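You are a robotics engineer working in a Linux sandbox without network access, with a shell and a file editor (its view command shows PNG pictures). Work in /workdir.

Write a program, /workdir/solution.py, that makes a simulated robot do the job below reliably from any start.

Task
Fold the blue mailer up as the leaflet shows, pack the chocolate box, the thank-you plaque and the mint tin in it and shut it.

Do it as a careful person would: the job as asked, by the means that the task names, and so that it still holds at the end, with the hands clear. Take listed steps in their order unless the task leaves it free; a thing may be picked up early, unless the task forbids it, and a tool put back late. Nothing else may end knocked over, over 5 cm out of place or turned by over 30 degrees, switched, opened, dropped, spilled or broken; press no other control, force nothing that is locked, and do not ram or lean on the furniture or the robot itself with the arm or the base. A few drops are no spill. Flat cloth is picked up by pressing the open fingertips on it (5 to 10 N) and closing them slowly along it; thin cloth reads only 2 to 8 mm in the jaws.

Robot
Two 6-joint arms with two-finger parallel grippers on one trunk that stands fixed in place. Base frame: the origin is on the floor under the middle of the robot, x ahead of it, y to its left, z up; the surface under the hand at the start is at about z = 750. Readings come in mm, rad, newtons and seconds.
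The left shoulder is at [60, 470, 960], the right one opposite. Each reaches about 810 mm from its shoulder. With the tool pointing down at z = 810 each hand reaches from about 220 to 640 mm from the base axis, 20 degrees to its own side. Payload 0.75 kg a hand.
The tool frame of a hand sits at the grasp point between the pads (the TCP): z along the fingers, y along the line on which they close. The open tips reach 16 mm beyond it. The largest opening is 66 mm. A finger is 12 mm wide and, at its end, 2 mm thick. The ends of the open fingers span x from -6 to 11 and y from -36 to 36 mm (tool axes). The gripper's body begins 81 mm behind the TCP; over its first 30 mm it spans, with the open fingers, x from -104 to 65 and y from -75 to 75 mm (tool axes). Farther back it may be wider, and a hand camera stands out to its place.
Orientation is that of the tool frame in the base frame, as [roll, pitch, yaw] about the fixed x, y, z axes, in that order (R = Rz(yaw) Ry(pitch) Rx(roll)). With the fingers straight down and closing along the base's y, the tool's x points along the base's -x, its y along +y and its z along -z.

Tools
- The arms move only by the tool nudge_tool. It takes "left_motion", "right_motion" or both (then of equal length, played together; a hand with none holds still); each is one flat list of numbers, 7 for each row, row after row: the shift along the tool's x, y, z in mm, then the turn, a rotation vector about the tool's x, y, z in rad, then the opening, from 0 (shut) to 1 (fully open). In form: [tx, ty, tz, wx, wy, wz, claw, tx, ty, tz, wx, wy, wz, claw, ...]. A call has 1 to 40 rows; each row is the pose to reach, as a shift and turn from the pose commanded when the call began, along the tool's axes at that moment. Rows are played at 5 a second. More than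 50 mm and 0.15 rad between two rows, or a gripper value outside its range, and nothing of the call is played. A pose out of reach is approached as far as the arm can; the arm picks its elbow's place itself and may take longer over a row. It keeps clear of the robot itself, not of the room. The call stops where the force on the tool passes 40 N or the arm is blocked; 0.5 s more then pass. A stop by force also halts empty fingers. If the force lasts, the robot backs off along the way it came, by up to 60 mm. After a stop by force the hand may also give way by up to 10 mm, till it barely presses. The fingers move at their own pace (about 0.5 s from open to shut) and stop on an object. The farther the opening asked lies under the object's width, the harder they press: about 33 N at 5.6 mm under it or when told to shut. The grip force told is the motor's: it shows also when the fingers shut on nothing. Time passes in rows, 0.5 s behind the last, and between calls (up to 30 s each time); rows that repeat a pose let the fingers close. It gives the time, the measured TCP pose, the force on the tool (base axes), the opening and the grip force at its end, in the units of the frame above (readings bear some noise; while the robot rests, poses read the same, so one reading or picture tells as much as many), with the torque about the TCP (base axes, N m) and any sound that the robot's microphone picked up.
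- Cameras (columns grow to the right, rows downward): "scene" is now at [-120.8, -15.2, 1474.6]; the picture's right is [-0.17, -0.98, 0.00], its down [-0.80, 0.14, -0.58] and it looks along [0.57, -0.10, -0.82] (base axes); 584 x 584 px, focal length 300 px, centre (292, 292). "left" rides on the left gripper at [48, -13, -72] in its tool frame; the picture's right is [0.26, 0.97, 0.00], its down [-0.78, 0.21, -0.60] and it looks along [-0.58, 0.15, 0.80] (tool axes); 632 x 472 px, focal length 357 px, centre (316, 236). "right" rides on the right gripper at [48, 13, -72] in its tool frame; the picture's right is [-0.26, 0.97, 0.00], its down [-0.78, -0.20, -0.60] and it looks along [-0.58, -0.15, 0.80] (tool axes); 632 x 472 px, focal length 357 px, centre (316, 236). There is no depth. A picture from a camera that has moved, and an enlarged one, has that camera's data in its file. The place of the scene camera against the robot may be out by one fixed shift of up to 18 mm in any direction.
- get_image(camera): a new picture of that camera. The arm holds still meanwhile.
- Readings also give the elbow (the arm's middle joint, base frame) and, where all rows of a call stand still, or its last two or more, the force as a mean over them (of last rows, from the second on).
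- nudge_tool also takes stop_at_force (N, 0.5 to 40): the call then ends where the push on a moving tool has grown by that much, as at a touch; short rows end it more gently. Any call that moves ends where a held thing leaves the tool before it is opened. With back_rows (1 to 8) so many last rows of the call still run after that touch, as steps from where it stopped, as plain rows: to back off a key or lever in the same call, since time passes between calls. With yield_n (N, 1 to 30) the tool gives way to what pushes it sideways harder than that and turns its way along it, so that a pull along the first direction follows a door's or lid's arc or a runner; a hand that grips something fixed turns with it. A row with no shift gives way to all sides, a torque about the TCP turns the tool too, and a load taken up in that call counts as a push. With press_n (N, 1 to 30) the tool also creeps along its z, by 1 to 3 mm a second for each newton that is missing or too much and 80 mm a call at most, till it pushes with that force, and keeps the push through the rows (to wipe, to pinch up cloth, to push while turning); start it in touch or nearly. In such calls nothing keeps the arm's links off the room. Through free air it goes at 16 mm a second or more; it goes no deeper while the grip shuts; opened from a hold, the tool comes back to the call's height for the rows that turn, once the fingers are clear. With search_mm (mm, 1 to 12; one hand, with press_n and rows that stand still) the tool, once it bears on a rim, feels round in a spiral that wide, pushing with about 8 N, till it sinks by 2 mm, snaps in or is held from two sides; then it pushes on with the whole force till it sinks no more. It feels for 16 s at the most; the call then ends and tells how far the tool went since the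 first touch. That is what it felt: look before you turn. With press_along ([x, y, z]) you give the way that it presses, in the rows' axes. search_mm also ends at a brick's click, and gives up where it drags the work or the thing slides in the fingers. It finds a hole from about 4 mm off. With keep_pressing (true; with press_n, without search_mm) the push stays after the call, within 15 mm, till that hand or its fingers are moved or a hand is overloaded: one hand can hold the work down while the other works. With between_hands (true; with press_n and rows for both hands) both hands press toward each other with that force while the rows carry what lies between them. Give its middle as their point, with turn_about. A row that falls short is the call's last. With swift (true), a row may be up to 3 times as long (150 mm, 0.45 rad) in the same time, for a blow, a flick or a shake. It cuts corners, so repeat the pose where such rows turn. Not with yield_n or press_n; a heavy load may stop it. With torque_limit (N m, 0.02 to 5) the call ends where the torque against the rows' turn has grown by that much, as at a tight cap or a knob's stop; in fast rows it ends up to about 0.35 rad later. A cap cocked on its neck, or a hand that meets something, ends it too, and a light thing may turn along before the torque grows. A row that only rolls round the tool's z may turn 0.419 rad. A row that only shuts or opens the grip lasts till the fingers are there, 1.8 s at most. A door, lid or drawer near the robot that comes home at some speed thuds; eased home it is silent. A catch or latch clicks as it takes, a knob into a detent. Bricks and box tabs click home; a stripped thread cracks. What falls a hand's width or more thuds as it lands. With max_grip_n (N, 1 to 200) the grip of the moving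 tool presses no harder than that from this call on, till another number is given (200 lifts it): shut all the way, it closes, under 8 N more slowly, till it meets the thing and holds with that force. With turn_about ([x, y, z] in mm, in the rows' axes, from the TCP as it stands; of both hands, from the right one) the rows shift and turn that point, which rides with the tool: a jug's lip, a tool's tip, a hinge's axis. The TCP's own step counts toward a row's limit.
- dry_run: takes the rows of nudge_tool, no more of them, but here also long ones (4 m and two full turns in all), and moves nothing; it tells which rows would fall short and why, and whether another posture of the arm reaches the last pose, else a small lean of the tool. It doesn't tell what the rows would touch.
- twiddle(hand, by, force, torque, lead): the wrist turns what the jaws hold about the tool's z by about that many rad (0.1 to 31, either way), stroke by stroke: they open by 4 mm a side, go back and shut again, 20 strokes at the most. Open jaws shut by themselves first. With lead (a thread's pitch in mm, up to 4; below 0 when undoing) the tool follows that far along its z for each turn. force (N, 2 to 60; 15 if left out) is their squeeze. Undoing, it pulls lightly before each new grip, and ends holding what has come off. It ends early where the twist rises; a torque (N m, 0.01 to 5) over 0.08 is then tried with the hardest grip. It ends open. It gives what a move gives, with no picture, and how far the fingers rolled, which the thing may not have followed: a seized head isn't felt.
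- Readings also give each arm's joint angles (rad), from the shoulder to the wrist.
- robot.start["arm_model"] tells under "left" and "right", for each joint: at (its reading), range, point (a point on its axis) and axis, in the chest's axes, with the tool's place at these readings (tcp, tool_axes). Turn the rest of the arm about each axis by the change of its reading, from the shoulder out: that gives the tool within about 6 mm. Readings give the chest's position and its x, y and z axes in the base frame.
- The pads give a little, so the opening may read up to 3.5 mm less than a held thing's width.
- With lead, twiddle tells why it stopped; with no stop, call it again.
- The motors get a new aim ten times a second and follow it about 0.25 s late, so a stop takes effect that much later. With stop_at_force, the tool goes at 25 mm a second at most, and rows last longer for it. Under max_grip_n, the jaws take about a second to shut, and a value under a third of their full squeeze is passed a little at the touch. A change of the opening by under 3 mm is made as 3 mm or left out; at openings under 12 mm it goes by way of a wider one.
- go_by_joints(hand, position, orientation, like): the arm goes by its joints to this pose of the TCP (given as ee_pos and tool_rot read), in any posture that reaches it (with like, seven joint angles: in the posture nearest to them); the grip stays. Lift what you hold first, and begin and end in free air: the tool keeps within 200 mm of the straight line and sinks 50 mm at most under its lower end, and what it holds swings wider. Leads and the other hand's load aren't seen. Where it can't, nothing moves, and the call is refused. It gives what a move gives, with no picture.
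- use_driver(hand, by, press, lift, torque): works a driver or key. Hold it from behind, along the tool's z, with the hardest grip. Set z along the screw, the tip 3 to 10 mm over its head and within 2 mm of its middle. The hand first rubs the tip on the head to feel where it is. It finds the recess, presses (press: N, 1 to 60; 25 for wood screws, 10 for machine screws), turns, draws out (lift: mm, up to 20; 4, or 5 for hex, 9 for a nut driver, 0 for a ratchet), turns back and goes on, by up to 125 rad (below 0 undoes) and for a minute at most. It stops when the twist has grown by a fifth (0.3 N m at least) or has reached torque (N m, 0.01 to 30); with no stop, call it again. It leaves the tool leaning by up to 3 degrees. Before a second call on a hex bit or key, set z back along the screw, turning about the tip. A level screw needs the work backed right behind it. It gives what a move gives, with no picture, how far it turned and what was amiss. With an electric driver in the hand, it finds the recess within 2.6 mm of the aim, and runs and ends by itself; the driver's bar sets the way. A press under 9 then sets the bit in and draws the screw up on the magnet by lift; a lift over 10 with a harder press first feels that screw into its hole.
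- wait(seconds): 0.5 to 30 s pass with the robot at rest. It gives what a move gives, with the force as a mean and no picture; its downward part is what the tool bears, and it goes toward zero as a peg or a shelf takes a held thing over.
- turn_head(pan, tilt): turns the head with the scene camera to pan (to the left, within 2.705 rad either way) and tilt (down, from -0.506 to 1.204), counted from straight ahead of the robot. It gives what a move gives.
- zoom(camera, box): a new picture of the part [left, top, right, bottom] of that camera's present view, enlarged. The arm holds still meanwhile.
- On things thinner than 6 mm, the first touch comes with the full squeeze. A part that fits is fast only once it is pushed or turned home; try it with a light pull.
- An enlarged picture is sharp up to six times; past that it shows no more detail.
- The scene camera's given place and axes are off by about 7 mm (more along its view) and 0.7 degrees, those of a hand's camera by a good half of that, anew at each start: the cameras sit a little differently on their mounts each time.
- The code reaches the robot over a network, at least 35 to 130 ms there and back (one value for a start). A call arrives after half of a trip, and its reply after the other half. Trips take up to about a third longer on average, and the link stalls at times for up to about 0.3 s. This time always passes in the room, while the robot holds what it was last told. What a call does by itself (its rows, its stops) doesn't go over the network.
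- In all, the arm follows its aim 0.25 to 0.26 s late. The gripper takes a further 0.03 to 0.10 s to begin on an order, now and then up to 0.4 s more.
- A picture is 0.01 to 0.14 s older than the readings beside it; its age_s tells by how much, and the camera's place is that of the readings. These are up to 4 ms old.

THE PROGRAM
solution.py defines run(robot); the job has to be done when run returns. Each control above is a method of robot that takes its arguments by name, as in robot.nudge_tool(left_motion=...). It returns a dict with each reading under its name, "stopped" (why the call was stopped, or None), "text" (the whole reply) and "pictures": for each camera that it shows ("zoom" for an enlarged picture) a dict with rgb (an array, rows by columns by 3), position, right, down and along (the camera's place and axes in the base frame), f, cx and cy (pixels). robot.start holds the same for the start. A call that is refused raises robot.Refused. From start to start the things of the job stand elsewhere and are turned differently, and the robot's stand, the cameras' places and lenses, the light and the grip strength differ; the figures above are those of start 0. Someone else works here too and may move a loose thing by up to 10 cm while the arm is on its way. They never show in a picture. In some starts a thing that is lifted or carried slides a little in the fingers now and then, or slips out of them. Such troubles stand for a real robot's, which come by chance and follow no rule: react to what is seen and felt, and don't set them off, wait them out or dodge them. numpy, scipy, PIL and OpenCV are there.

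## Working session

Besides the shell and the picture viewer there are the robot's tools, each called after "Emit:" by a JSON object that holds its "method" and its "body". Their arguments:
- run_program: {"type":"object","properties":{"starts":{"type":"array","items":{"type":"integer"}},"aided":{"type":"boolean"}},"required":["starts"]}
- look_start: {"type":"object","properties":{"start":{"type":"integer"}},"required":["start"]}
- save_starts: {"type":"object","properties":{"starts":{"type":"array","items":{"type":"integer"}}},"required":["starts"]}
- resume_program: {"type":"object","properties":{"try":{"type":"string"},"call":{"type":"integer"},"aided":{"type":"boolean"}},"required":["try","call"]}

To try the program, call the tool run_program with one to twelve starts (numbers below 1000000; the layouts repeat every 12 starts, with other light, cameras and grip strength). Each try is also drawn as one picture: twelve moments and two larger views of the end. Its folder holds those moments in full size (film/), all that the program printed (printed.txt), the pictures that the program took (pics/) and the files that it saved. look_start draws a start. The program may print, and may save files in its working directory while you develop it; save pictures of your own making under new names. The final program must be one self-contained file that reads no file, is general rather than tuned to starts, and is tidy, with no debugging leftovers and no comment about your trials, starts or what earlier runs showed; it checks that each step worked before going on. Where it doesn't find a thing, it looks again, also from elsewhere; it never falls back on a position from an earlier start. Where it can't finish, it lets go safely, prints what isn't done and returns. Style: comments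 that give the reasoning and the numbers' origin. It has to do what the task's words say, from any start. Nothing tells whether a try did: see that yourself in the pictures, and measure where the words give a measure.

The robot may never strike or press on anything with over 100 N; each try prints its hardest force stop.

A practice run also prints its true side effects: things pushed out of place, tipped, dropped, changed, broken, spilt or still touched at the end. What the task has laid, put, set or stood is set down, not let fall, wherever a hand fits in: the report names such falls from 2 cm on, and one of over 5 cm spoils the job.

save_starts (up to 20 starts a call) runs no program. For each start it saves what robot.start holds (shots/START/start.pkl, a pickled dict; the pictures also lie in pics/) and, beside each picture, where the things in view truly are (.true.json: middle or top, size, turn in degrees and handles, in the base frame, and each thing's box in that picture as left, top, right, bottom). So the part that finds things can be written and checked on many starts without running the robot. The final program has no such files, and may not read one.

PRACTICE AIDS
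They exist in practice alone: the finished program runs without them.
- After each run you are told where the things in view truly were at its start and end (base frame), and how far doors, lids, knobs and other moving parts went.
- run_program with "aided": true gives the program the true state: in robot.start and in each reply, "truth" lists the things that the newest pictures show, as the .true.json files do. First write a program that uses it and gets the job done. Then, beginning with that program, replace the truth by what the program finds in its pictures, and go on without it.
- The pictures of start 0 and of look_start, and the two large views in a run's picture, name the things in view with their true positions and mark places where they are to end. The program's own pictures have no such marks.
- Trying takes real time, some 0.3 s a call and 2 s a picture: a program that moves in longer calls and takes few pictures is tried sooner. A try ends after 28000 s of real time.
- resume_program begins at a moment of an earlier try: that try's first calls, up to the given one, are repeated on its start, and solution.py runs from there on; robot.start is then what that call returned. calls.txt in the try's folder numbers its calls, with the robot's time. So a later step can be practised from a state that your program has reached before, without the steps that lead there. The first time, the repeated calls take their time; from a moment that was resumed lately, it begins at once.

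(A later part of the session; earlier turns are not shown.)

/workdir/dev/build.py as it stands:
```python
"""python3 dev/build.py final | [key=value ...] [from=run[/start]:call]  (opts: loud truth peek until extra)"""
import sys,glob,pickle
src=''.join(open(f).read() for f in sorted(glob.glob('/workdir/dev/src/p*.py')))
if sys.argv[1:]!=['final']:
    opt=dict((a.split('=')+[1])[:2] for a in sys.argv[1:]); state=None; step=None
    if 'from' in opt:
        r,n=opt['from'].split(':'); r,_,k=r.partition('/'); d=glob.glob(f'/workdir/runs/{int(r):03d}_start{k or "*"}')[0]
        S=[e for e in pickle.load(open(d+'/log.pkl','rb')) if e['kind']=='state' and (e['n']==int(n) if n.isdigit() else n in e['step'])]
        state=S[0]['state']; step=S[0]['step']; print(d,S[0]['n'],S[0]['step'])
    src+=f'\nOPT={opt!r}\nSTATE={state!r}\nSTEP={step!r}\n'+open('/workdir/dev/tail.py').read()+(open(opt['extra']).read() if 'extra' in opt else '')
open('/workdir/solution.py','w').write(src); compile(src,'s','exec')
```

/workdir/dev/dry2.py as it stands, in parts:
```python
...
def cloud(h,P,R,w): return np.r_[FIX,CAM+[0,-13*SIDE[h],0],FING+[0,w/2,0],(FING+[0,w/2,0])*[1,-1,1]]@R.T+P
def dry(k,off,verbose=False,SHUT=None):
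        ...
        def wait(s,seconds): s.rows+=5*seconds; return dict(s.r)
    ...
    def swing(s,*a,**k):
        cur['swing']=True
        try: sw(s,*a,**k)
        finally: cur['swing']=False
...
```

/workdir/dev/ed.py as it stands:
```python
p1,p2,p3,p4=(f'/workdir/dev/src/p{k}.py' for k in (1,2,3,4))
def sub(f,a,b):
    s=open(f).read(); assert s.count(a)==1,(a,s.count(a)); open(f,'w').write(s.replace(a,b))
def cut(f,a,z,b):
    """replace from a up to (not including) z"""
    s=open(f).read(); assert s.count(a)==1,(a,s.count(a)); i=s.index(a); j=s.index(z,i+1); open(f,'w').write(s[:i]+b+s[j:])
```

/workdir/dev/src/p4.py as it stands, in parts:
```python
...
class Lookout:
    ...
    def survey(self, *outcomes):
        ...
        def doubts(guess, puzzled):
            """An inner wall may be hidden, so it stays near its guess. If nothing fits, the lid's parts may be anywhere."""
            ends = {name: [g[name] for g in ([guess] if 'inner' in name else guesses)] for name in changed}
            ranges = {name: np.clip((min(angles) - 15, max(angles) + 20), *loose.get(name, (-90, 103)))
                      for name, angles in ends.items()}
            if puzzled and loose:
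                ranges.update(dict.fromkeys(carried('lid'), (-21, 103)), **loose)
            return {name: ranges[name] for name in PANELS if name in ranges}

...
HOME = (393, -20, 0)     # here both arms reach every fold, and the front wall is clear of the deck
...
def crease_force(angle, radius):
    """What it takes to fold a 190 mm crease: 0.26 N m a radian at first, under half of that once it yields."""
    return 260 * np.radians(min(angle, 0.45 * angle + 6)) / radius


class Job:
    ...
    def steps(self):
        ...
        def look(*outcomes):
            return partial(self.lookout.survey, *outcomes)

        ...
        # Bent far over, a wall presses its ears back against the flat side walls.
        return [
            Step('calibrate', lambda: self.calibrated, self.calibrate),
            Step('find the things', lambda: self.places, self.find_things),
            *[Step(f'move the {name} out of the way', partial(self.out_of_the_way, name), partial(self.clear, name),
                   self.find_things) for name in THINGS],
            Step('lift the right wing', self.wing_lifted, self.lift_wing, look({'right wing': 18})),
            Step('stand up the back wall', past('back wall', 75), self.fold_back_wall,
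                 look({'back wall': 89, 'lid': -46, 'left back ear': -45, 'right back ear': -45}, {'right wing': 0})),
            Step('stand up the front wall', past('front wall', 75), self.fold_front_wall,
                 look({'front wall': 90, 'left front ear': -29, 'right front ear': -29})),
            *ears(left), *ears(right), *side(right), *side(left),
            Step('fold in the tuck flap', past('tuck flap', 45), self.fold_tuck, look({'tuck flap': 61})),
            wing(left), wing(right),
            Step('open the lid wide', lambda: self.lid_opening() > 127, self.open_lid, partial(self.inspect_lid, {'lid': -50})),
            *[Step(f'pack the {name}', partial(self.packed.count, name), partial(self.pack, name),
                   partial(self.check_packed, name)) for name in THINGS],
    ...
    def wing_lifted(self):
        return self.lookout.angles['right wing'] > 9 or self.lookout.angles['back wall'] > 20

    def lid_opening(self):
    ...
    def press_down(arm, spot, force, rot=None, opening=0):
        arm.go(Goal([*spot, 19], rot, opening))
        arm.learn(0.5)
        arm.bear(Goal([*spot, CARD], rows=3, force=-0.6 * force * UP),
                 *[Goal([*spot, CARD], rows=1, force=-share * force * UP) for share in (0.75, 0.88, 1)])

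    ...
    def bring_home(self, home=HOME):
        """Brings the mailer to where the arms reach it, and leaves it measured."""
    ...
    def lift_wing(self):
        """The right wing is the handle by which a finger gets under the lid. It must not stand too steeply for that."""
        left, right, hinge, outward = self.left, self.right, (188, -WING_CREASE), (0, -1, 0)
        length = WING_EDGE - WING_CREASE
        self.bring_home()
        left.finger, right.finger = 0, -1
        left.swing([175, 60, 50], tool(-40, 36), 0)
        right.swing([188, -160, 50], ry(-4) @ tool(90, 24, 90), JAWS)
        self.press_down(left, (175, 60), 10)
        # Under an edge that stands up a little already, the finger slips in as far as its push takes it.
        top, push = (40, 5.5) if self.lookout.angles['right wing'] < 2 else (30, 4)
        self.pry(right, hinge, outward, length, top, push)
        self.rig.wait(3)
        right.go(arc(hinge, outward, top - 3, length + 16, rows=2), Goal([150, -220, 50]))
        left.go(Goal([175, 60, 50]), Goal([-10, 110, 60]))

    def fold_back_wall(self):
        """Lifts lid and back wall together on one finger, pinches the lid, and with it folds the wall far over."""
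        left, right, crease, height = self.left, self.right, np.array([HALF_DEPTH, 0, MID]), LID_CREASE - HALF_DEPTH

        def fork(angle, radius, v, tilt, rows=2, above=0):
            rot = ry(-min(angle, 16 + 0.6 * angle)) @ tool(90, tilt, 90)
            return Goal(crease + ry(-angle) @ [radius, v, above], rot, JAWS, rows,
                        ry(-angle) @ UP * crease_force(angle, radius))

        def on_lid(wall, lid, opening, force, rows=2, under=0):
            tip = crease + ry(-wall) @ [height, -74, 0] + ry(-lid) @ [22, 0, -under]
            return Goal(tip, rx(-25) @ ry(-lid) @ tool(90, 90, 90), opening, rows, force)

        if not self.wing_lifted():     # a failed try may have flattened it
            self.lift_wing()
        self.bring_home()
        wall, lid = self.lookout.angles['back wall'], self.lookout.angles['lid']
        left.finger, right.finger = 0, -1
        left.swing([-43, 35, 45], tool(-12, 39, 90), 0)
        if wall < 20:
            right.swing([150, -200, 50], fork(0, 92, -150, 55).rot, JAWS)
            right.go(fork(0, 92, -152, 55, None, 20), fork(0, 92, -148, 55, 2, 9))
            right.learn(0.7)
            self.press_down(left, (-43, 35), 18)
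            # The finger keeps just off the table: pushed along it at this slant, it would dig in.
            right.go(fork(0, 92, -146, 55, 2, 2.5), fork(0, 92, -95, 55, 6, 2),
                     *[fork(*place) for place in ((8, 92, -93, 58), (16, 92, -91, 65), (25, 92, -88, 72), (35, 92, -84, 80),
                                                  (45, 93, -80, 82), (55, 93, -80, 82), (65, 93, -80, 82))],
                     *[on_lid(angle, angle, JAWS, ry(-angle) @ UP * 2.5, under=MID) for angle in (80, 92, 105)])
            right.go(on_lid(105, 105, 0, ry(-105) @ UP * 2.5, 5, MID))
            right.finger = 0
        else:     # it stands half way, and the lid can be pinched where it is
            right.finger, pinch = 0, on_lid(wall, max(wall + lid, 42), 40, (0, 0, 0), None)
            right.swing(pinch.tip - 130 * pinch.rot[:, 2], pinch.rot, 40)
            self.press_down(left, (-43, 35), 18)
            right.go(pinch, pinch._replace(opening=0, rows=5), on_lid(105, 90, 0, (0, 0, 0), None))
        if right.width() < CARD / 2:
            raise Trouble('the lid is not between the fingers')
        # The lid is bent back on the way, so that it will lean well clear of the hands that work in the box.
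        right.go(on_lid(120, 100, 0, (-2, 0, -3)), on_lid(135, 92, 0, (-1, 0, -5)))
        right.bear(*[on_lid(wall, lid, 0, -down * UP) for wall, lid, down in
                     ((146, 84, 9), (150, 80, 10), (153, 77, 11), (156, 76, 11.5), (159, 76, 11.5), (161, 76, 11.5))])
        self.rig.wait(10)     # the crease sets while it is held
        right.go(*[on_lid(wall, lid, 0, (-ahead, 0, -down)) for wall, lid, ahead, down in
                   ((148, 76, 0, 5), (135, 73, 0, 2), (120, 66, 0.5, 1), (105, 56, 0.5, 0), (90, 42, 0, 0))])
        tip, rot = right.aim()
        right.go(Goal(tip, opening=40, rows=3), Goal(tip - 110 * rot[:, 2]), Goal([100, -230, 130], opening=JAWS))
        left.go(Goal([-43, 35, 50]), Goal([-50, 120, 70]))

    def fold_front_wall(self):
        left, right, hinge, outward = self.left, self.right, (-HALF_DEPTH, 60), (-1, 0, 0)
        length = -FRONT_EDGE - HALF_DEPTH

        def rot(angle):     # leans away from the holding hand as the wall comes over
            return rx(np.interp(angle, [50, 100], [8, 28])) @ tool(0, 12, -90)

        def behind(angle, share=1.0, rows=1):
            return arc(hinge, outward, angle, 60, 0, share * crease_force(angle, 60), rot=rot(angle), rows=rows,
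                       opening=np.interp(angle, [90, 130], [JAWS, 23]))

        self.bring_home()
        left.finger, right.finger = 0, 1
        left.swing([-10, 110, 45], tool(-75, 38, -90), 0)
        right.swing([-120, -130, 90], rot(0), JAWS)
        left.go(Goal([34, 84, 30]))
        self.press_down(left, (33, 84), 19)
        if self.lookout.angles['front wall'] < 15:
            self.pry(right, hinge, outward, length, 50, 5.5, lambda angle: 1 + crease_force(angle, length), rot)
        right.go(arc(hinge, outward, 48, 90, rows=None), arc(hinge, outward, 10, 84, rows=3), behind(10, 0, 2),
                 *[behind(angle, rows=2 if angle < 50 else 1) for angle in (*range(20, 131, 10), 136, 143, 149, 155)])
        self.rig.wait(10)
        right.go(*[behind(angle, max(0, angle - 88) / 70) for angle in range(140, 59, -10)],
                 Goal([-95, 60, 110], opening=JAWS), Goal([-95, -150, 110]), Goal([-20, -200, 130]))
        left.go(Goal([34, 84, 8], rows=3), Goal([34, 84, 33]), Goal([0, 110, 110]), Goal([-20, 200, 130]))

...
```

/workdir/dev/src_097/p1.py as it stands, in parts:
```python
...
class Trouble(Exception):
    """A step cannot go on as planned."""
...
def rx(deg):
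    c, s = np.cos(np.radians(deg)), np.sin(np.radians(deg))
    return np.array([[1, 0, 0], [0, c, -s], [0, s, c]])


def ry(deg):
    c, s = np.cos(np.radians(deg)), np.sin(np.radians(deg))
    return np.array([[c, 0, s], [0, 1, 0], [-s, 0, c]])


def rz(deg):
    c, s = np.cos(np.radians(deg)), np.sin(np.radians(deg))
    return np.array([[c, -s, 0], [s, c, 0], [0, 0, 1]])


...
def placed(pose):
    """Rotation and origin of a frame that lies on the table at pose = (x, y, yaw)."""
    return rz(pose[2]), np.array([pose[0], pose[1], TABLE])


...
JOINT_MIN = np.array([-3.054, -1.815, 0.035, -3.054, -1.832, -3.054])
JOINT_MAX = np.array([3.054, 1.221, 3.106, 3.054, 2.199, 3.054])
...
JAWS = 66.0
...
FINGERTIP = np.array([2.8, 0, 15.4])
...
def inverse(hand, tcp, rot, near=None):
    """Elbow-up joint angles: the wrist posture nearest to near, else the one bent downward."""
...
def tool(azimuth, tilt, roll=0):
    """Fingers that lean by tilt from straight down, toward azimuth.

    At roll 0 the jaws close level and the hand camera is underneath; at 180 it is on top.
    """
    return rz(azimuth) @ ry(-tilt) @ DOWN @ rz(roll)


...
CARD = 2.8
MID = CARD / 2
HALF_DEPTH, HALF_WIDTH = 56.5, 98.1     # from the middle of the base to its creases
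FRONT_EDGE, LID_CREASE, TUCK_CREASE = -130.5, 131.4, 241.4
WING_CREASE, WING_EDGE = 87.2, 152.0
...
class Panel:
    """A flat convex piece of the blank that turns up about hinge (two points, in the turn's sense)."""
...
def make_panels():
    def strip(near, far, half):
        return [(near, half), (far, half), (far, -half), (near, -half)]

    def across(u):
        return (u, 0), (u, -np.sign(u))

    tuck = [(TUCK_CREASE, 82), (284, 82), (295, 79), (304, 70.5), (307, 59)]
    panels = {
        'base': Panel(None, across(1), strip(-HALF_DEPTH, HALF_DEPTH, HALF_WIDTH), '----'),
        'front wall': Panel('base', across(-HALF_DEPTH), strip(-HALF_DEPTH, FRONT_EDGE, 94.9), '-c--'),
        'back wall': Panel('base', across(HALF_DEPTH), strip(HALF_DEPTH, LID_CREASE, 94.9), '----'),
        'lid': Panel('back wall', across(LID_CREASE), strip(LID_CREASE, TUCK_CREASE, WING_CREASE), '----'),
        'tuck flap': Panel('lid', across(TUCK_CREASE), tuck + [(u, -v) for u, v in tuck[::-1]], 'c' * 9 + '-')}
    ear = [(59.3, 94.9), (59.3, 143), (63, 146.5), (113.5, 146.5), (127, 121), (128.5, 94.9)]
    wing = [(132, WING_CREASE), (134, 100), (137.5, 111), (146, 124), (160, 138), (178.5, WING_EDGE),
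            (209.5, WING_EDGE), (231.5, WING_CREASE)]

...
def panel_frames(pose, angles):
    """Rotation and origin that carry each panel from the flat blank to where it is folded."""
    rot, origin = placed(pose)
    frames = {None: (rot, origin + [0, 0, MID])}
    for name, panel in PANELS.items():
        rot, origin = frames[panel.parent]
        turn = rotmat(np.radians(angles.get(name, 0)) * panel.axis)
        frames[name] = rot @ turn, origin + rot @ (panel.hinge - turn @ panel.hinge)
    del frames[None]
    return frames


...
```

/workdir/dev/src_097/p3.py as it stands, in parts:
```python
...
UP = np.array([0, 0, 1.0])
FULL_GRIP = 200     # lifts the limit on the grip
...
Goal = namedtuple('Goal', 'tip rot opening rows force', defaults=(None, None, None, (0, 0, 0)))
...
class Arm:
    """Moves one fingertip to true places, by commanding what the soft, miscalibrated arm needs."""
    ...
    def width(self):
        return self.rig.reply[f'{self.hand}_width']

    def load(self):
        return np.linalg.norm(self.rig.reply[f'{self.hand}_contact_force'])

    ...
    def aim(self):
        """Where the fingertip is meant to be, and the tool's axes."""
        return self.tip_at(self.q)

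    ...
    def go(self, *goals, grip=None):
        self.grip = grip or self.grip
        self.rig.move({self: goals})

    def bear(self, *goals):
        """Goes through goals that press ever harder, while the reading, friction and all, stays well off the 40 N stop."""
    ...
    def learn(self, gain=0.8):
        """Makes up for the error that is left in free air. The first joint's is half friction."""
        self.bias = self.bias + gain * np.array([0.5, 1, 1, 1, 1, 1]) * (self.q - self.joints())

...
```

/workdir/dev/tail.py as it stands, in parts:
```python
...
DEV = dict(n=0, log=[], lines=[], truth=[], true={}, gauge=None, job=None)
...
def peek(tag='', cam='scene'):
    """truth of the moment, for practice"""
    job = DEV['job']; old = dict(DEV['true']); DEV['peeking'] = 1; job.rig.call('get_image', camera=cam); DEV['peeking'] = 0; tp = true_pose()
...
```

```bash
cd /workdir && sed -n 1,260p dev/src/p2.py
```

```text
# ---------------------------------------------------------------------------------- pictures

class View:
    """A picture, rid of its colour cast by gains, with its camera's place as given and as corrected."""

    def __init__(self, picture, gains=1):
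        self.f, self.centre = picture['f'], np.array([picture['cx'], picture['cy']])
        self.given = np.array(picture['position']), np.c_[picture['right'], picture['down'], picture['along']]
        self.eye, self.axes = self.given
        self.covered = np.zeros(picture['rgb'].shape[:2], np.uint8)
        self.rgb = cv2.GaussianBlur((picture['rgb'] * gains).astype(np.float32), (0, 0), 0.7)
        red, blue = self.rgb[..., 0], self.rgb[..., 2]
        self.chroma = blue - red
        # In light or shade the card's (b - r) / (b + r) is about 0.33; table and robot stay under 0.1.
        self.blue = np.clip((self.chroma / (blue + red + 12) - 0.09) / 0.2, 0, 1)
        # Each pixel votes for card or against it. The black fingers and the box's dark inside abstain.
        self.vote = np.where((self.blue < 0.5) & (self.rgb.max(2) < 45), 0, self.blue - 0.5).astype(np.float32)

    def project(self, points, camera=None):
        eye, axes = camera or (self.eye, self.axes)
        local = (points - eye) @ axes
        return self.centre + self.f * local[..., :2] / np.maximum(local[..., 2:], 1)

    def on_level(self, pixels, z):
        rays = np.c_[(pixels - self.centre) / self.f, np.ones(len(pixels))] @ self.axes.T
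        return self.eye + rays * (z - self.eye[2]) / rays[:, 2:]

    def pixels_per_mm(self, point):
        return self.f / ((point - self.eye) @ self.axes[:, 2])

    @staticmethod
    def sample(image, pixels, outside=0.0):
        return ndimage.map_coordinates(image, [pixels[..., 1] - 0.5, pixels[..., 0] - 0.5], order=1, cval=outside)

    def cover(self, balls):
        for centre, radius in balls:
            cv2.circle(self.covered, tuple(int(k) for k in self.project(centre)),
                       int(radius * abs(self.pixels_per_mm(centre))), 1, -1)

    def unseen(self, points):
        """Which points lie behind the deck or behind an arm."""
        rays = points - self.eye
        hidden = (points + rays * (DECK_Z - points[..., 2:]) / rays[..., 2:])[..., 0] < DECK_X + 6
        hidden &= (points[..., 2] < DECK_Z) & (self.eye[2] > DECK_Z)
        return hidden | (self.sample(self.covered, self.project(points)) > 0)


def shifted(camera, change):
    """A camera moved by change[:3] and turned by change[3:] degrees, both along its own axes."""
    eye, axes = camera
    return eye + axes @ change[:3], axes @ rotmat(np.radians(change[3:]))


class Edges:
    """Where the rims of the panels should show in a view, and where the blue really ends near them.

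    A rim shows against the table, or, where it is cut, by the brown flutes of its cut face.
    """

    def __init__(self, view, frames, reach, names=PANELS, against_table=False):
        parts = []
        for name in names:
            (rot, origin), panel = frames[name], PANELS[name]
            lift = MID * np.sign((view.eye - origin) @ rot[:, 2])
            local, count = panel.rim + [0, 0, lift], len(panel.rim)
            parts.append((np.full(count, name, object), local, local @ rot.T + origin, panel.outward @ rot.T,
                          np.tile(rot[:, 2], (count, 1)), panel.cut))
        owner, local, points, outward, normal, cut = map(np.concatenate, zip(*parts))
        rays = unit(points - view.eye)
        squareness = np.abs((rays * normal).sum(1))
        cut_face = -(rays * outward).sum(1) * CARD
        hidden, backed = view.unseen(points), np.zeros(len(points), bool)
        for name, frame in frames.items():
            depth, gap = self._pierce(view.eye, points, name, frame)
            hidden |= (owner != name) & (gap < 1.5) & (depth < 0.998)
            backed |= (owner != name) & (self._pierce(view.eye, points + 3 * outward, name, frame)[1] < 0.5)
        pixels = view.project(points)
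        margin = np.minimum(pixels, np.array(view.blue.shape[::-1]) - pixels).min(1)
        use = ~hidden & (squareness > 0.15) & (margin > 6) & ((points - view.eye) @ view.axes[:, 2] > 20)
        use &= ~backed if against_table else ~backed | (cut & (cut_face > 1.2))
        pixels, points, outward = pixels[use], points[use], outward[use]
        along = unit(view.project(points + np.cross(outward, normal[use])) - pixels)
        across = along[:, ::-1] * [1, -1]
        across *= np.sign(((view.project(points + outward) - pixels) * across).sum(1))[:, None]
        offset, found = self._search(view, pixels, across, reach, against_table)
        self.expected = owner[use]
        self.owner, self.local, self.points = self.expected[found], local[use][found], points[found]
        self.seen, self.across = (pixels + across * offset[:, None])[found], across[found]
        self.offset, self.view = offset[found], view

    @staticmethod
    def _pierce(eye, points, name, frame):
        """Where the rays to the points meet a panel: as a share of their length, and how far they miss it."""
        rot, origin = frame
        start, rays = (eye - origin) @ rot, (points - eye) @ rot
        steep = np.where(np.abs(rays[:, 2]) < 1e-6, 1e-6, rays[:, 2])
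        depth = -start[2] / steep
        slant = np.minimum(MID * np.hypot(rays[:, 0], rays[:, 1]) / np.abs(steep), 30)
        return depth, PANELS[name].outside(start + rays * depth[:, None]) - slant

    @staticmethod
    def _search(view, pixels, across, reach, against_table):
        """The steepest fall of the blue within reach pixels of each point, to a part of a pixel."""
        steps = np.arange(-reach - 5, reach + 5.01, 0.5)
        lines = pixels[:, None] + across[:, None] * steps[None, :, None]
        blue, chroma = view.sample(view.blue, lines), view.sample(view.chroma, lines)

        def ahead(values, shift):
            return values[:, 10 + shift:len(steps) - 10 + shift]

        good = ahead(blue, -5) - np.minimum(ahead(blue, 3), ahead(blue, 6)) > 0.5
        if against_table:     # the table is redder than the card; the black fingers are not
            red = view.sample(view.rgb[..., 0], lines)
            good &= ahead(red, 10) > np.maximum(1.3 * ahead(red, -5), 30)
        fall = (ahead(chroma, -1) - ahead(chroma, 1)) / (np.abs(ahead(chroma, -5)) + 10)
        merit = np.where(good, fall, 0) * (1 - 0.4 * np.abs(steps[10:-10]) / reach)
        rows, best = np.arange(len(pixels)), merit.argmax(1)
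        window = np.clip(best[:, None] + np.arange(-3, 4), 0, fall.shape[1] - 1)
        weight = np.maximum((ahead(chroma, -1) - ahead(chroma, 1))[rows[:, None], window], 1e-3)**2
        return (steps[10:-10][window] * weight).sum(1) / weight.sum(1), merit[rows, best] > 0.08

    def misfit(self, frames=None, camera=None):
        """Pixels by which the found edges miss the rims, for other folds or another camera."""
        points = self.points
        if frames:
            points = points.copy()
            for name in set(self.owner):
                mine = self.owner == name
                points[mine] = self.local[mine] @ frames[name][0].T + frames[name][1]
        return ((self.view.project(points, camera) - self.seen) * self.across).sum(1)

    def support(self, names=PANELS):
        """How many rim points of these panels were found, and how many should have been."""
        return tuple(sum(name in names for name in owners) for owners in (self.owner, self.expected))


def robust_fit(misfit, spread, scale, start=None):
    """Least squares in which errors well over scale count for little.

    spread is how far each unknown is expected to lie from 0.
    """
    spread = np.array(spread, float)
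    x = np.zeros(len(spread)) if start is None else start
    for _ in range(8):
        errors = misfit(x) / scale
        slopes = np.array([(misfit(x + step) / scale - errors) * 1e3 for step in np.diag(spread * 1e-3)])
        weighted = slopes / (1 + errors**2)
        step = np.linalg.solve(weighted @ slopes.T + np.eye(len(x)), -weighted @ errors - x / spread)
        x = x + step * spread
        if np.abs(step).max() < 0.002:
            break
    return x


class Sighting:
    """Finds the mailer's pose and fold angles in a view from the scene camera."""

    def __init__(self, view, near):
        self.view, self.scale = view, view.pixels_per_mm(placed(near)[1])
        # The votes are counted in cells of about 1.5 mm; what is hidden abstains.
        self.cell = max(1, round(1.5 * self.scale))
        rows, columns = (np.arange(n // self.cell) for n in view.blue.shape)
        pixels = (grid(rows, columns)[:, ::-1] + 0.5) * self.cell
        vote = np.where(view.unseen(view.on_level(pixels, TABLE)), 0, view.sample(view.vote, pixels))
        self.vote = (vote.reshape(len(rows), -1) * (self.cell / self.scale)**2).astype(np.float32)

    def silhouette(self, frames):
        mask = np.zeros(self.vote.shape, np.uint8)
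        for name, (rot, origin) in frames.items():
            corners = self.view.project(PANELS[name].outline @ rot.T[:2] + origin) / self.cell - 0.5
            cv2.fillConvexPoly(mask, np.round(16 * corners).astype(np.int32), 1, shift=4)
        return mask

    def score(self, pose, angles, names=PANELS):
        """High where the silhouette covers the blue and no more, and the named panels' rims lie on edges."""
        frames, reach = panel_frames(pose, angles), 2.5 * self.scale
        edges = Edges(self.view, frames, reach, names)
        return ((self.vote * self.silhouette(frames)).sum() / 15
                + (1.5 - 0.5 * np.abs(edges.offset) / reach).sum() - 0.5 * len(edges.expected))

    def search(self, pose, angles, span, turn):
        """The pose within span mm and turn degrees at which the silhouette fits best."""
        for span, turn in ((span, turn), (span / 4, turn / 4)):
            margin = int(span * self.scale / self.cell) + 1
            vote, best = np.pad(self.vote, margin), []
            for yaw in pose[2] + np.linspace(-turn, turn, 13):
                mask = self.silhouette(panel_frames((*pose[:2], yaw), angles)).astype(np.float32)
                _, score, _, corner = cv2.minMaxLoc(cv2.matchTemplate(vote, mask, cv2.TM_CCORR))
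                best.append((score, corner, yaw))
            _, corner, yaw = max(best)
            pixel = self.view.project(placed(pose)[1]) + (np.array(corner) - margin) * self.cell
            pose = np.r_[self.view.on_level(pixel[None], TABLE)[0, :2], yaw]
        return pose

    def scan(self, pose, angles, name, low, high):
        """The best angle for one fold. Where the picture does not tell, it stays as it is."""
        def best(candidates):
            return max(candidates, key=lambda angle: self.score(pose, {**angles, name: angle}, carried(name))
                       - 0.02 * abs(angle - angles[name]))

        return best(best(np.arange(low, high + 0.1, 3)) + np.array([0, -1, 1, -2, 2]))

    def fit(self, pose, angles, free, reaches=(8, 4, 2.5)):
        """Refines the pose and the free fold angles on the edges within reaches (mm) of the rims."""
        def changed(x):
            return pose + x[:3], {**angles, **{name: angles[name] + d for name, d in zip(free, x[3:])}}

        for reach in reaches:
            edges = Edges(self.view, panel_frames(pose, angles), reach * self.scale)
            pose, angles = changed(robust_fit(lambda x: edges.misfit(panel_frames(*changed(x))),
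                                              [20, 20, 10] + [2] * len(free), reach * self.scale / 3))
        return pose, angles

    def measure(self, pose, angles, doubts, within):
        """Score, pose and angles, from a guess that is right within so many mm and the range of each fold in doubt."""
        angles = dict(angles)
        for span, turn in ((within, 48), (12, 4)):
            if span:
                pose, _ = self.fit(self.search(pose, angles, span, turn), angles, [], (8, 4))
            for name, (low, high) in doubts.items():
                angles[name] = self.scan(pose, angles, name, low, high)
            angles.update(dict.fromkeys(locked(angles), 90.0))
        pose, angles = self.fit(pose, angles, [name for name in angles if name not in locked(angles)
                                               and (abs(angles[name]) > 5 or name in doubts)])
        return self.score(pose, angles), pose, angles

    def agreement(self, pose, angles, reach):
        """The share of the silhouette in view that is blue, and of its rims that show within reach mm."""
        frames = panel_frames(pose, angles)
        vote = self.vote[(self.silhouette(frames) > 0) & (self.vote != 0)]
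        found, expected = Edges(self.view, frames, reach * self.scale).support()
        return (vote > 0).sum() / max(len(vote), 1), found / max(expected, 40)


def locked(angles):
    """The folds that are held square: a rolled side with its ears and, once both are rolled, the other walls."""
    rolled = [hand for hand in HANDS if angles[f'{hand} outer wall'] > 80]
    return [name for name in PANELS if name.split()[0] in rolled and 'wing' not in name
            or name in ('front wall', 'back wall') and len(rolled) == 2]


def carried(name):
    """A panel and those that hang on it."""
    return [name] + [below for child, panel in PANELS.items() if panel.parent == name for below in carried(child)]


def white_balance(view):
    """The gains that make the table grey, which takes out the light's and the camera's cast."""
    spots = grid(np.arange(240, 560, 10), np.arange(-480, 480, 10), [TABLE])
    pixels = view.project(spots[~view.unseen(spots)])
    colours = np.stack([view.sample(view.rgb[..., k], pixels) for k in range(3)], 1)
    colours = colours[(colours[:, 0] > 0.75 * colours[:, 2]) & (colours.sum(1) > 120)]     # neither card nor black
    table = np.median(colours, axis=0) if len(colours) else np.ones(3)
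    return table.mean() / table


def thing_outline(view, name):
    """The convex outline, in pixels, of the largest patch of a thing's colour over the table, or None."""
```

```bash
cd /workdir && cp -r dev/src dev/src_103 && grep -n "'base'\|\.hinge\|\.axis" dev/src/p*.py dev/tail.py && cat > /tmp/e.py <<'EOF'
exec(open('/workdir/dev/ed.py').read())
sub(p1,"'base': Panel(None, across(1), strip","'base': Panel(None, across(HALF_DEPTH)[::-1], strip")
sub(p1,'''    """Rotation and origin that carry each panel from the flat blank to where it is folded."""
    rot, origin = placed(pose)
''','''    """Rotation and origin that carry each panel from the flat blank to where it is folded.

    With its back wall only a little bent, the blank tips over onto its lid half. The base's angle tells
    how far it then stands up, so the back wall's is counted from the table.
    """
    rot, origin = placed(pose)
    angles = {**angles, 'back wall': angles.get('back wall', 0) + angles.get('base', 0)}
''')
sub(p4,'''            """An inner wall may be hidden, so it stays near its guess. If nothing fits, the lid's parts may be anywhere."""
            ends = {name: [g[name] for g in ([guess] if 'inner' in name else guesses)] for name in changed}
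''','''            """An inner wall may be hidden, so it stays near its guess. If nothing fits, the lid's parts may be anywhere."""
            ends = {name: [g[name] for g in ([guess] if 'inner' in name else guesses)]
                    for name in changed if name != 'base' or guess[name]}
''')
sub(p4,'''                 look({'back wall': 89, 'lid': -46, 'left back ear': -45, 'right back ear': -45}, {'right wing': 0})),''',
'''                 look({'base': 0, 'back wall': 89, 'lid': -46, 'left back ear': -45, 'right back ear': -45, 'right wing': 10},
                      {'base': 10, 'back wall': 0, 'lid': 0, 'left back ear': 0, 'right back ear': 0})),''')
sub(p4,'''        return self.lookout.angles['right wing'] > 9 or self.lookout.angles['back wall'] > 20
''','''        return max(self.lookout.angles[name] for name in ('right wing', 'back wall', 'base')) > 9
''')
sub(p4,'''"""The right wing is the handle by which a finger gets under the lid. It must not stand too steeply for that."""''','''"""The right wing is the handle by which lid and back wall are lifted."""''')
cut(p4,'    def fold_back_wall(self):','    def fold_front_wall(self):','''    def fold_back_wall(self):
        """Pinches the right wing, lifts lid and back wall by it, and folds the wall far over."""
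        left, right, height, along, out = self.left, self.right, LID_CREASE - HALF_DEPTH, 38, 32

        def root(wall, lid):     # the point on the wing's crease in front of the fingers
            return [HALF_DEPTH, -WING_CREASE, MID] + ry(-wall) @ [height, 0, 0] + ry(-lid) @ [along, 0, 0]

        def on_wing(wall, lid, force=(0, 0, 0), opening=0, rows=2):
            # The wing's bend, and later the hand's turn on it, keep the gripper's body off the table.
            wing = ry(-lid) @ rx(-np.interp(lid, [16, 80], [35, 0]))
            rot = wing @ rz(np.interp(wall, [45, 90], [12, 25])) @ tool(90, 90, 90)
            return Goal(root(wall, lid) + wing @ [0, -out - 12, 0] + 12 * rot[:, 2], rot, opening, rows, force)

        def under_wing(beside, above, rows):
            tip = root(wall, lid) + ry(-lid) @ [0, -beside, -15]
            return Goal([*tip[:2], max(tip[2], MID + above)], on_wing(wall, lid).rot, JAWS, rows)

        def lifting(wall, lid):     # a push toward the crease keeps the base from being levered up
            return on_wing(wall, lid, ry(-wall) @ [-min(wall / 20, 1.5), 0, crease_force(wall, height + along)])

        if not self.wing_lifted():     # a failed try may have flattened it
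            self.lift_wing()
        self.bring_home()
        wall, lid = np.cumsum([self.lookout.angles[name] for name in ('base', 'back wall', 'lid')])[1:].clip(0)
        left.finger, right.finger = 0, -1
        left.swing([-43, 35, 45], tool(-12, 39, 90), 0)
        right.swing(*under_wing(112, 50, None)[:3])
        right.go(under_wing(78, 20, None), under_wing(74, 9, 2))
        right.learn(0.7)
        self.press_down(left, (-43, 35), 18)
        # The finger keeps just off the table: pushed along it at this slant, it would dig in.
        start = max(wall, 8), max(lid, 8)
        right.go(under_wing(72, 2.5, 2), under_wing(out, 2, 5), on_wing(*start, opening=JAWS, rows=3),
                 on_wing(*start, rows=6), grip=10)     # a light pinch lets the hand turn on the wing
        if right.width() < CARD / 2:
            raise Trouble('the wing is not between the fingers')
        right.go(*[lifting(*state) for state in np.linspace(start, (105, 105), 11)[1:]])
        # The lid is bent back on the way, so that it will lean well clear of the hands that work in the box.
        right.go(on_wing(120, 100, (-2, 0, -3)), on_wing(135, 92, (-1, 0, -5)), grip=FULL_GRIP)
        right.bear(*[on_wing(wall, lid, -down * UP) for wall, lid, down in
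                     ((146, 84, 9), (150, 80, 10), (153, 77, 11), (156, 76, 11.5), (159, 76, 11.5), (161, 76, 11.5))])
        self.rig.wait(10)     # the crease sets while it is held
        right.go(*[on_wing(wall, lid, (-ahead, 0, -down)) for wall, lid, ahead, down in
                   ((148, 76, 0, 5), (135, 73, 0, 2), (120, 66, 0.5, 1), (105, 56, 0.5, 0), (90, 42, 0, 0))])
        tip, rot = right.aim()
        right.go(Goal(tip, opening=40, rows=3), Goal(tip - 80 * rot[:, 2]), Goal([100, -230, 130], opening=JAWS))
        left.go(Goal([-43, 35, 50]), Goal([-50, 120, 70]))

''')
EOF
python3 /tmp/e.py && python3 dev/dry2.py 0 0 0 0 2>&1 | cut -c1-190 | grep -i "back wall\|undone"; python3 dev/dry2.py | cut -c1-200
python3 - <<'EOF'
exec(open('/workdir/dev/L.py').read())
F=panel_frames((0,0,0),{'base':10})
for n,p in (('base',[-56.5,0,0]),('lid',[200,0,0])): print(n,F[n][0]@p+F[n][1])
print(rz(12)@tool(90,90,90)[:,2])
EOF
```

```text
dev/src/p1.py:176:        self.hinge = np.array([*hinge[0], 0.0])
dev/src/p1.py:177:        self.axis = unit(np.array([*hinge[1], 0.0]) - self.hinge)
dev/src/p1.py:208:        'base': Panel(None, across(1), strip(-HALF_DEPTH, HALF_DEPTH, HALF_WIDTH), '----'),
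dev/src/p1.py:209:        'front wall': Panel('base', across(-HALF_DEPTH), strip(-HALF_DEPTH, FRONT_EDGE, 94.9), '-c--'),
dev/src/p1.py:210:        'back wall': Panel('base', across(HALF_DEPTH), strip(HALF_DEPTH, LID_CREASE, 94.9), '----'),
dev/src/p1.py:225:                ('outer wall', 'base', band(HALF_WIDTH, 173.3, 57.5, 57.5), 'c-c-'),
dev/src/p1.py:242:        turn = rotmat(np.radians(angles.get(name, 0)) * panel.axis)
dev/src/p1.py:243:        frames[name] = rot @ turn, origin + rot @ (panel.hinge - turn @ panel.hinge)
0 [0. 0. 0.] undone [] 380 calls 3701.0 rows 127 pics
stand up the back wall             dq 12 q5 12 span 582 hands 124 deck 34 ymax 459 swing 36 LIMr2- 14 LIMr2+ 2 LIMr6- 16
stand up the back wall: the right arm would pass a joint limit|0 [13.8  0.   8.9] undone [] 363 calls 3580.0 rows 127 pics
stand up the back wall: the right arm would pass a joint limit|1 [ 6.9 12.   8.9] undone [] 364 calls 3568.0 rows 127 pics
stand up the back wall: the right arm would pass a joint limit|2 [-6.9 12.   8.9] undone [] 364 calls 3532.0 rows 127 pics
stand up the back wall: the right arm would pass a joint limit|3 [-7.8  0.   8.9] undone [] 371 calls 3602.0 rows 127 pics
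stand up the back wall: the right arm would pass a joint limit|4 [ -6.9 -12.    8.9] undone [] 370 calls 3583.0 rows 127 pics
stand up the back wall: the right arm would pass a joint limit|5 [  6.9 -12.    8.9] undone [] 364 calls 3539.0 rows 127 pics
6 [12.   6.9 -3.9] undone [] 382 calls 3676.0 rows 127 pics
7 [ 0.  13.8 -3.9] undone [] 381 calls 3680.0 rows 127 pics
8 [-7.8  6.9 -3.9] undone [] 381 calls 3681.0 rows 127 pics
9 [-7.8 -6.9 -3.9] undone [] 382 calls 3657.0 rows 127 pics
10 [ -0.  -13.8  -3.9] undone [] 382 calls 3678.0 rows 127 pics
11 [12.  -6.9 -3.9] undone [] 381 calls 3661.0 rows 127 pics
base [-54.78327609   0.         771.02224408]
lid [200.    0.  751.4]
[-0.20791169  0.9781476  -0.        ]
```

```bash
cd /workdir && cat > /tmp/a.py <<'EOF'
src=open('/workdir/dev/dry2.py').read().split('def dry(')[0]
exec(src)
height=LID_CREASE-HALF_DEPTH
for along,out,phi0,psi0 in ((38,32,35,12),(38,32,40,12),(38,32,35,0),(38,32,40,6),(32,32,40,6),(32,30,42,8)):
    def root(wall, lid): return [HALF_DEPTH, -WING_CREASE, MID] + ry(-wall) @ [height, 0, 0] + ry(-lid) @ [along, 0, 0]
    def on_wing(wall, lid, opening=0):
        wing = ry(-lid) @ rx(-np.interp(lid, [16, 80], [phi0, 0]))
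        rot = wing @ rz(np.interp(wall, [45, 90], [psi0, 25])) @ tool(90, 90, 90)
        return root(wall, lid) + wing @ [0, -out - 12, 0] + 12 * rot[:, 2], rot, opening
    def under(b,ab):
        tip = root(0,0)+[0,-b,0]; return np.r_[tip[:2],MID+ab],on_wing(0,0)[1],66
    res=[]
    for nm,(tip,R,w) in [('in112',under(112,50)),('in72',under(72,2.5)),('in',under(out,2)),('8o',on_wing(8,8,66))]+[(f'{a}',on_wing(a,b)) for a,b in ((8,8),(18,18),(37,37),(57,57),(76,76),(95,95),(105,105),(120,100),(135,92),(161,76),(120,66),(90,42))]:
        P=tip-R@(FINGERTIP+[0,-w/2,0]); C=cloud('right',P,R,max(w,3)); C=C[np.linalg.norm(C-tip,axis=1)>40]; ms=[]
        for d in ((0,0,0),(7,0,3),(5,5,3),(-7,0,-3),(0,-7,-3),(-7,0,3)):
            A,o=placed(np.array(HOME)+d)
            try: q=inverse('right',A@P+o,A@R); m=np.degrees(np.minimum(q-JOINT_MIN,JOINT_MAX-q)); ms.append((m.min(),m.argmin()+1))
            except Trouble: ms.append((-99,0))
        res.append(f'{nm}:z{C[:,2].min():.0f} m{min(ms)[0]:.0f}/{min(ms)[1]}')
    print((along,out,phi0,psi0),*res,sep=' | ')
EOF
python3 /tmp/a.py
```

```text
(38, 32, 35, 12) | in112:z55 m5/2 | in72:z7 m-4/2 | in:z7 m-10/2 | 8o:z41 m6/2 | 8:z25 m4/2 | 18:z41 m13/2 | 37:z53 m20/2 | 57:z74 m23/2 | 76:z89 m27/2 | 95:z93 m30/6 | 105:z87 m12/6 | 120:z82 m16/6 | 135:z73 m23/6 | 161:z47 m31/2 | 120:z93 m34/2 | 90:z93 m30/2
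(38, 32, 40, 12) | in112:z58 m5/2 | in72:z11 m-3/2 | in:z10 m-99/0 | 8o:z47 m7/2 | 8:z37 m5/2 | 18:z53 m15/2 | 37:z60 m23/2 | 57:z77 m25/2 | 76:z89 m27/2 | 95:z93 m30/6 | 105:z87 m12/6 | 120:z82 m16/6 | 135:z73 m23/6 | 161:z47 m31/2 | 120:z94 m35/2 | 90:z98 m32/2
(38, 32, 35, 0) | in112:z57 m17/2 | in72:z10 m10/2 | in:z9 m8/2 | 8o:z40 m16/2 | 8:z22 m13/2 | 18:z35 m19/2 | 37:z43 m22/2 | 57:z64 m23/2 | 76:z83 m26/2 | 95:z93 m30/6 | 105:z87 m12/6 | 120:z82 m16/6 | 135:z73 m23/6 | 161:z47 m31/2 | 120:z93 m34/2 | 90:z93 m30/2
(38, 32, 40, 6) | in112:z60 m13/2 | in72:z12 m5/2 | in:z12 m2/2 | 8o:z46 m13/2 | 8:z36 m11/2 | 18:z50 m19/2 | 37:z55 m24/2 | 57:z72 m24/2 | 76:z86 m27/2 | 95:z93 m30/6 | 105:z87 m12/6 | 120:z82 m16/6 | 135:z73 m23/6 | 161:z47 m31/2 | 120:z94 m35/2 | 90:z98 m32/2
(32, 32, 40, 6) | in112:z60 m14/2 | in72:z12 m7/2 | in:z12 m4/2 | 8o:z46 m14/2 | 8:z35 m12/2 | 18:z48 m19/2 | 37:z51 m24/2 | 57:z67 m24/2 | 76:z80 m26/2 | 95:z87 m29/6 | 105:z81 m11/6 | 120:z76 m15/6 | 135:z67 m22/6 | 161:z41 m31/2 | 120:z88 m34/2 | 90:z94 m32/2
(32, 30, 42, 8) | in112:z60 m12/2 | in72:z13 m5/2 | in:z12 m1/2 | 8o:z47 m12/2 | 8:z39 m11/2 | 18:z52 m19/2 | 37:z55 m24/2 | 57:z69 m25/2 | 76:z81 m26/2 | 95:z87 m29/6 | 105:z81 m11/6 | 120:z76 m15/6 | 135:z67 m22/6 | 161:z41 m31/2 | 120:z89 m34/2 | 90:z95 m32/2
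```

```bash
cd /workdir && cat > /tmp/e.py <<'EOF'
exec(open('/workdir/dev/ed.py').read())
sub(p4,"np.interp(wall, [45, 90], [12, 25])","np.interp(wall, [6, 12, 45, 90], [0, 12, 12, 25])")
sub(p4,"start = max(wall, 8), max(lid, 8)","start = max(wall, 12), max(lid, 12)")
sub(p4,"LID_CREASE - HALF_DEPTH, 38, 32","LID_CREASE - HALF_DEPTH, 35, 32")
sub(p4,"on_wing(*start, opening=JAWS, rows=3),","on_wing(*start, opening=JAWS, rows=5),")
EOF
python3 /tmp/e.py && python3 dev/dry2.py 0 0 0 0 2>&1 | cut -c1-190 | grep -i "back wall\|undone"; python3 dev/dry2.py | cut -c1-200
cat > dev/x_split.py <<'EOF'

_go = Arm.go
def go(self, *goals, **o):
    if o.get('grip') == 10: DEV['split'] = 1
    if DEV.get('split') and self.hand == 'right':
        for g in goals:
            _go(self, g, **o); peek(str(np.round(g.tip)) + f" F{DEV['job'].left.load():.0f}/{self.load():.0f}")
    else: _go(self, *goals, **o); DEV['split'] = 0
Arm.go = go
EOF
python3 dev/build.py extra=dev/x_split.py until=front "from=98/44:198"
```

```text
0 [0. 0. 0.] undone [] 380 calls 3700.0 rows 127 pics
stand up the back wall             dq 12 q5 12 span 540 hands 124 deck 34 ymax 459 swing 37 LIMr2- 13 LIMr6- 15
0 [13.8  0.   8.9] undone [] 381 calls 3705.0 rows 127 pics
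1 [ 6.9 12.   8.9] undone [] 382 calls 3692.0 rows 127 pics
2 [-6.9 12.   8.9] undone [] 382 calls 3659.0 rows 127 pics
3 [-7.8  0.   8.9] undone [] 381 calls 3705.0 rows 127 pics
4 [ -6.9 -12.    8.9] undone [] 380 calls 3686.0 rows 127 pics
5 [  6.9 -12.    8.9] undone [] 382 calls 3664.0 rows 127 pics
6 [12.   6.9 -3.9] undone [] 382 calls 3677.0 rows 127 pics
7 [ 0.  13.8 -3.9] undone [] 381 calls 3681.0 rows 127 pics
8 [-7.8  6.9 -3.9] undone [] 381 calls 3682.0 rows 127 pics
9 [-7.8 -6.9 -3.9] undone [] 382 calls 3658.0 rows 127 pics
10 [ -0.  -13.8  -3.9] undone [] 382 calls 3679.0 rows 127 pics
11 [12.  -6.9 -3.9] undone [] 381 calls 3662.0 rows 127 pics
/workdir/runs/098_start44 198 stand up the back wall
```

Emit:
{"method": "resume_program", "body": {"try": "098_start44", "call": 198, "aided": true}}

```text
start 44: the program ran to its end; ended at 526 s after 152 calls; force stops 0; side effects: none; picture: runs/104_start44/film.png
truly, at the start (base frame, mm): blue mailer middle [343.0, -31.0, 751.0], turned -57.0 degrees; chocolate box middle [323.0, 376.0, 758.0], turned -72.0 degrees; blue mailer inside top [346.0, -29.0, 753.0], turned -57.0 degrees; thank-you plaque middle [319.0, -282.0, 758.0], turned -71.0 degrees; mint tin middle [459.0, -374.0, 758.0], turned -100.0 degrees; blue mailer left back ear middle [356.0, 120.0, 751.0], turned to 0.0 degrees (shut 90.0, open 0.0); blue mailer left outer wall middle [269.0, 83.0, 751.0], turned to -0.0 degrees (shut 90.0, open 0.0); blue mailer back wall middle [422.0, 20.0, 751.0], turned to -0.0 degrees (shut 90.0, open 0.0); blue mailer left wall top middle [247.0, 118.0, 751.0], turned to 0.0 degrees (shut 90.0, open 0.0); blue mailer left lid wing middle [437.0, 166.0, 751.0], turned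 to 0.0 degrees (shut 90.0, open 0.0); blue mailer left inner wall middle [225.0, 151.0, 751.0], turned to 0.0 degrees (shut 90.0, open 0.0); blue mailer lid middle [500.0, 70.0, 751.0], turned to -0.0 degrees (shut 90.0, open 0.0); blue mailer left front ear middle [200.0, 20.0, 751.0], turned to -0.0 degrees (shut 90.0, open 0.0); blue mailer front wall middle [264.0, -82.0, 751.0], turned to -0.0 degrees (shut 90.0, open 0.0); blue mailer right back ear middle [486.0, -82.0, 751.0], turned to 0.0 degrees (shut 90.0, open 0.0); blue mailer right front ear middle [330.0, -182.0, 751.0], turned to -0.0 degrees (shut 90.0, open 0.0)
truly, at the end (base frame, mm): blue mailer middle [395.0, -29.0, 751.0], turned -91.0 degrees; chocolate box middle [302.0, 477.0, 758.0], turned -90.0 degrees; blue mailer inside top [399.0, -29.0, 753.0], turned -91.0 degrees; thank-you plaque middle [315.0, -475.0, 758.0], turned -89.0 degrees; mint tin middle [455.0, -477.0, 758.0], turned -90.0 degrees; blue mailer left front ear middle [305.0, 93.0, 752.0], turned to 0.1 degrees (shut 90.0, open 0.0); blue mailer left outer wall middle [398.0, 107.0, 752.0], turned to 0.0 degrees (shut 90.0, open 0.0); blue mailer left wall top middle [399.0, 148.0, 752.0], turned to 0.4 degrees (shut 90.0, open 0.0); blue mailer right lid wing middle [484.0, -146.0, 868.0], turned to 2.5 degrees (shut 90.0, open 0.0); blue mailer left back ear middle [472.0, 82.0, 788.0], turned to -44.9 degrees (shut 90.0, open 0.0); blue mailer left inner wall middle [400.0, 188.0, 752.0], turned to -0.0 degrees (shut 90.0, open 0.0); blue mailer front wall middle [301.0, -27.0, 752.0], turned to 1.1 degrees (shut 90.0, open 0.0); blue mailer left lid wing middle [490.0, 84.0, 867.0], turned to 0.2 degrees (shut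 90.0, open 0.0); blue mailer right back ear middle [466.0, -144.0, 788.0], turned to -44.9 degrees (shut 90.0, open 0.0); blue mailer back wall middle [451.0, -30.0, 789.0], turned to 89.9 degrees (shut 90.0, open 0.0); blue mailer right inner wall middle [390.0, -246.0, 752.0], turned to -0.0 degrees (shut 90.0, open 0.0)
truly, parts that move: blue mailer left back ear turns from 90 (shut) to 0 (open) degrees: 0 at the start, -78.6 to 0.1 on the way, -44.9 at the end; blue mailer left outer wall turns from 90 (shut) to 0 (open) degrees: -0 at the start, -0 to 0.9 on the way, 0 at the end; blue mailer back wall turns from 90 (shut) to 0 (open) degrees: -0 at the start, -0 to 161.4 on the way, 89.9 at the end; blue mailer left wall top turns from 90 (shut) to 0 (open) degrees: 0 at the start, 0 to 0.5 on the way, 0.4 at the end; blue mailer left lid wing turns from 90 (shut) to 0 (open) degrees: 0 at the start, 0 to 0.3 on the way, 0.2 at the end; blue mailer left inner wall turns from 90 (shut) to 0 (open) degrees: 0 at the start, 0 to 0 on the way, -0 at the end; blue mailer lid turns from 90 (shut) to 0 (open) degrees: -0 at the start, -83.4 to 6 on the way, -41.2 at the end; blue mailer left front ear turns from 90 (shut) to 0 (open) degrees: -0 at the start, -0 to 0.1 on the way, 0.1 at the end
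```

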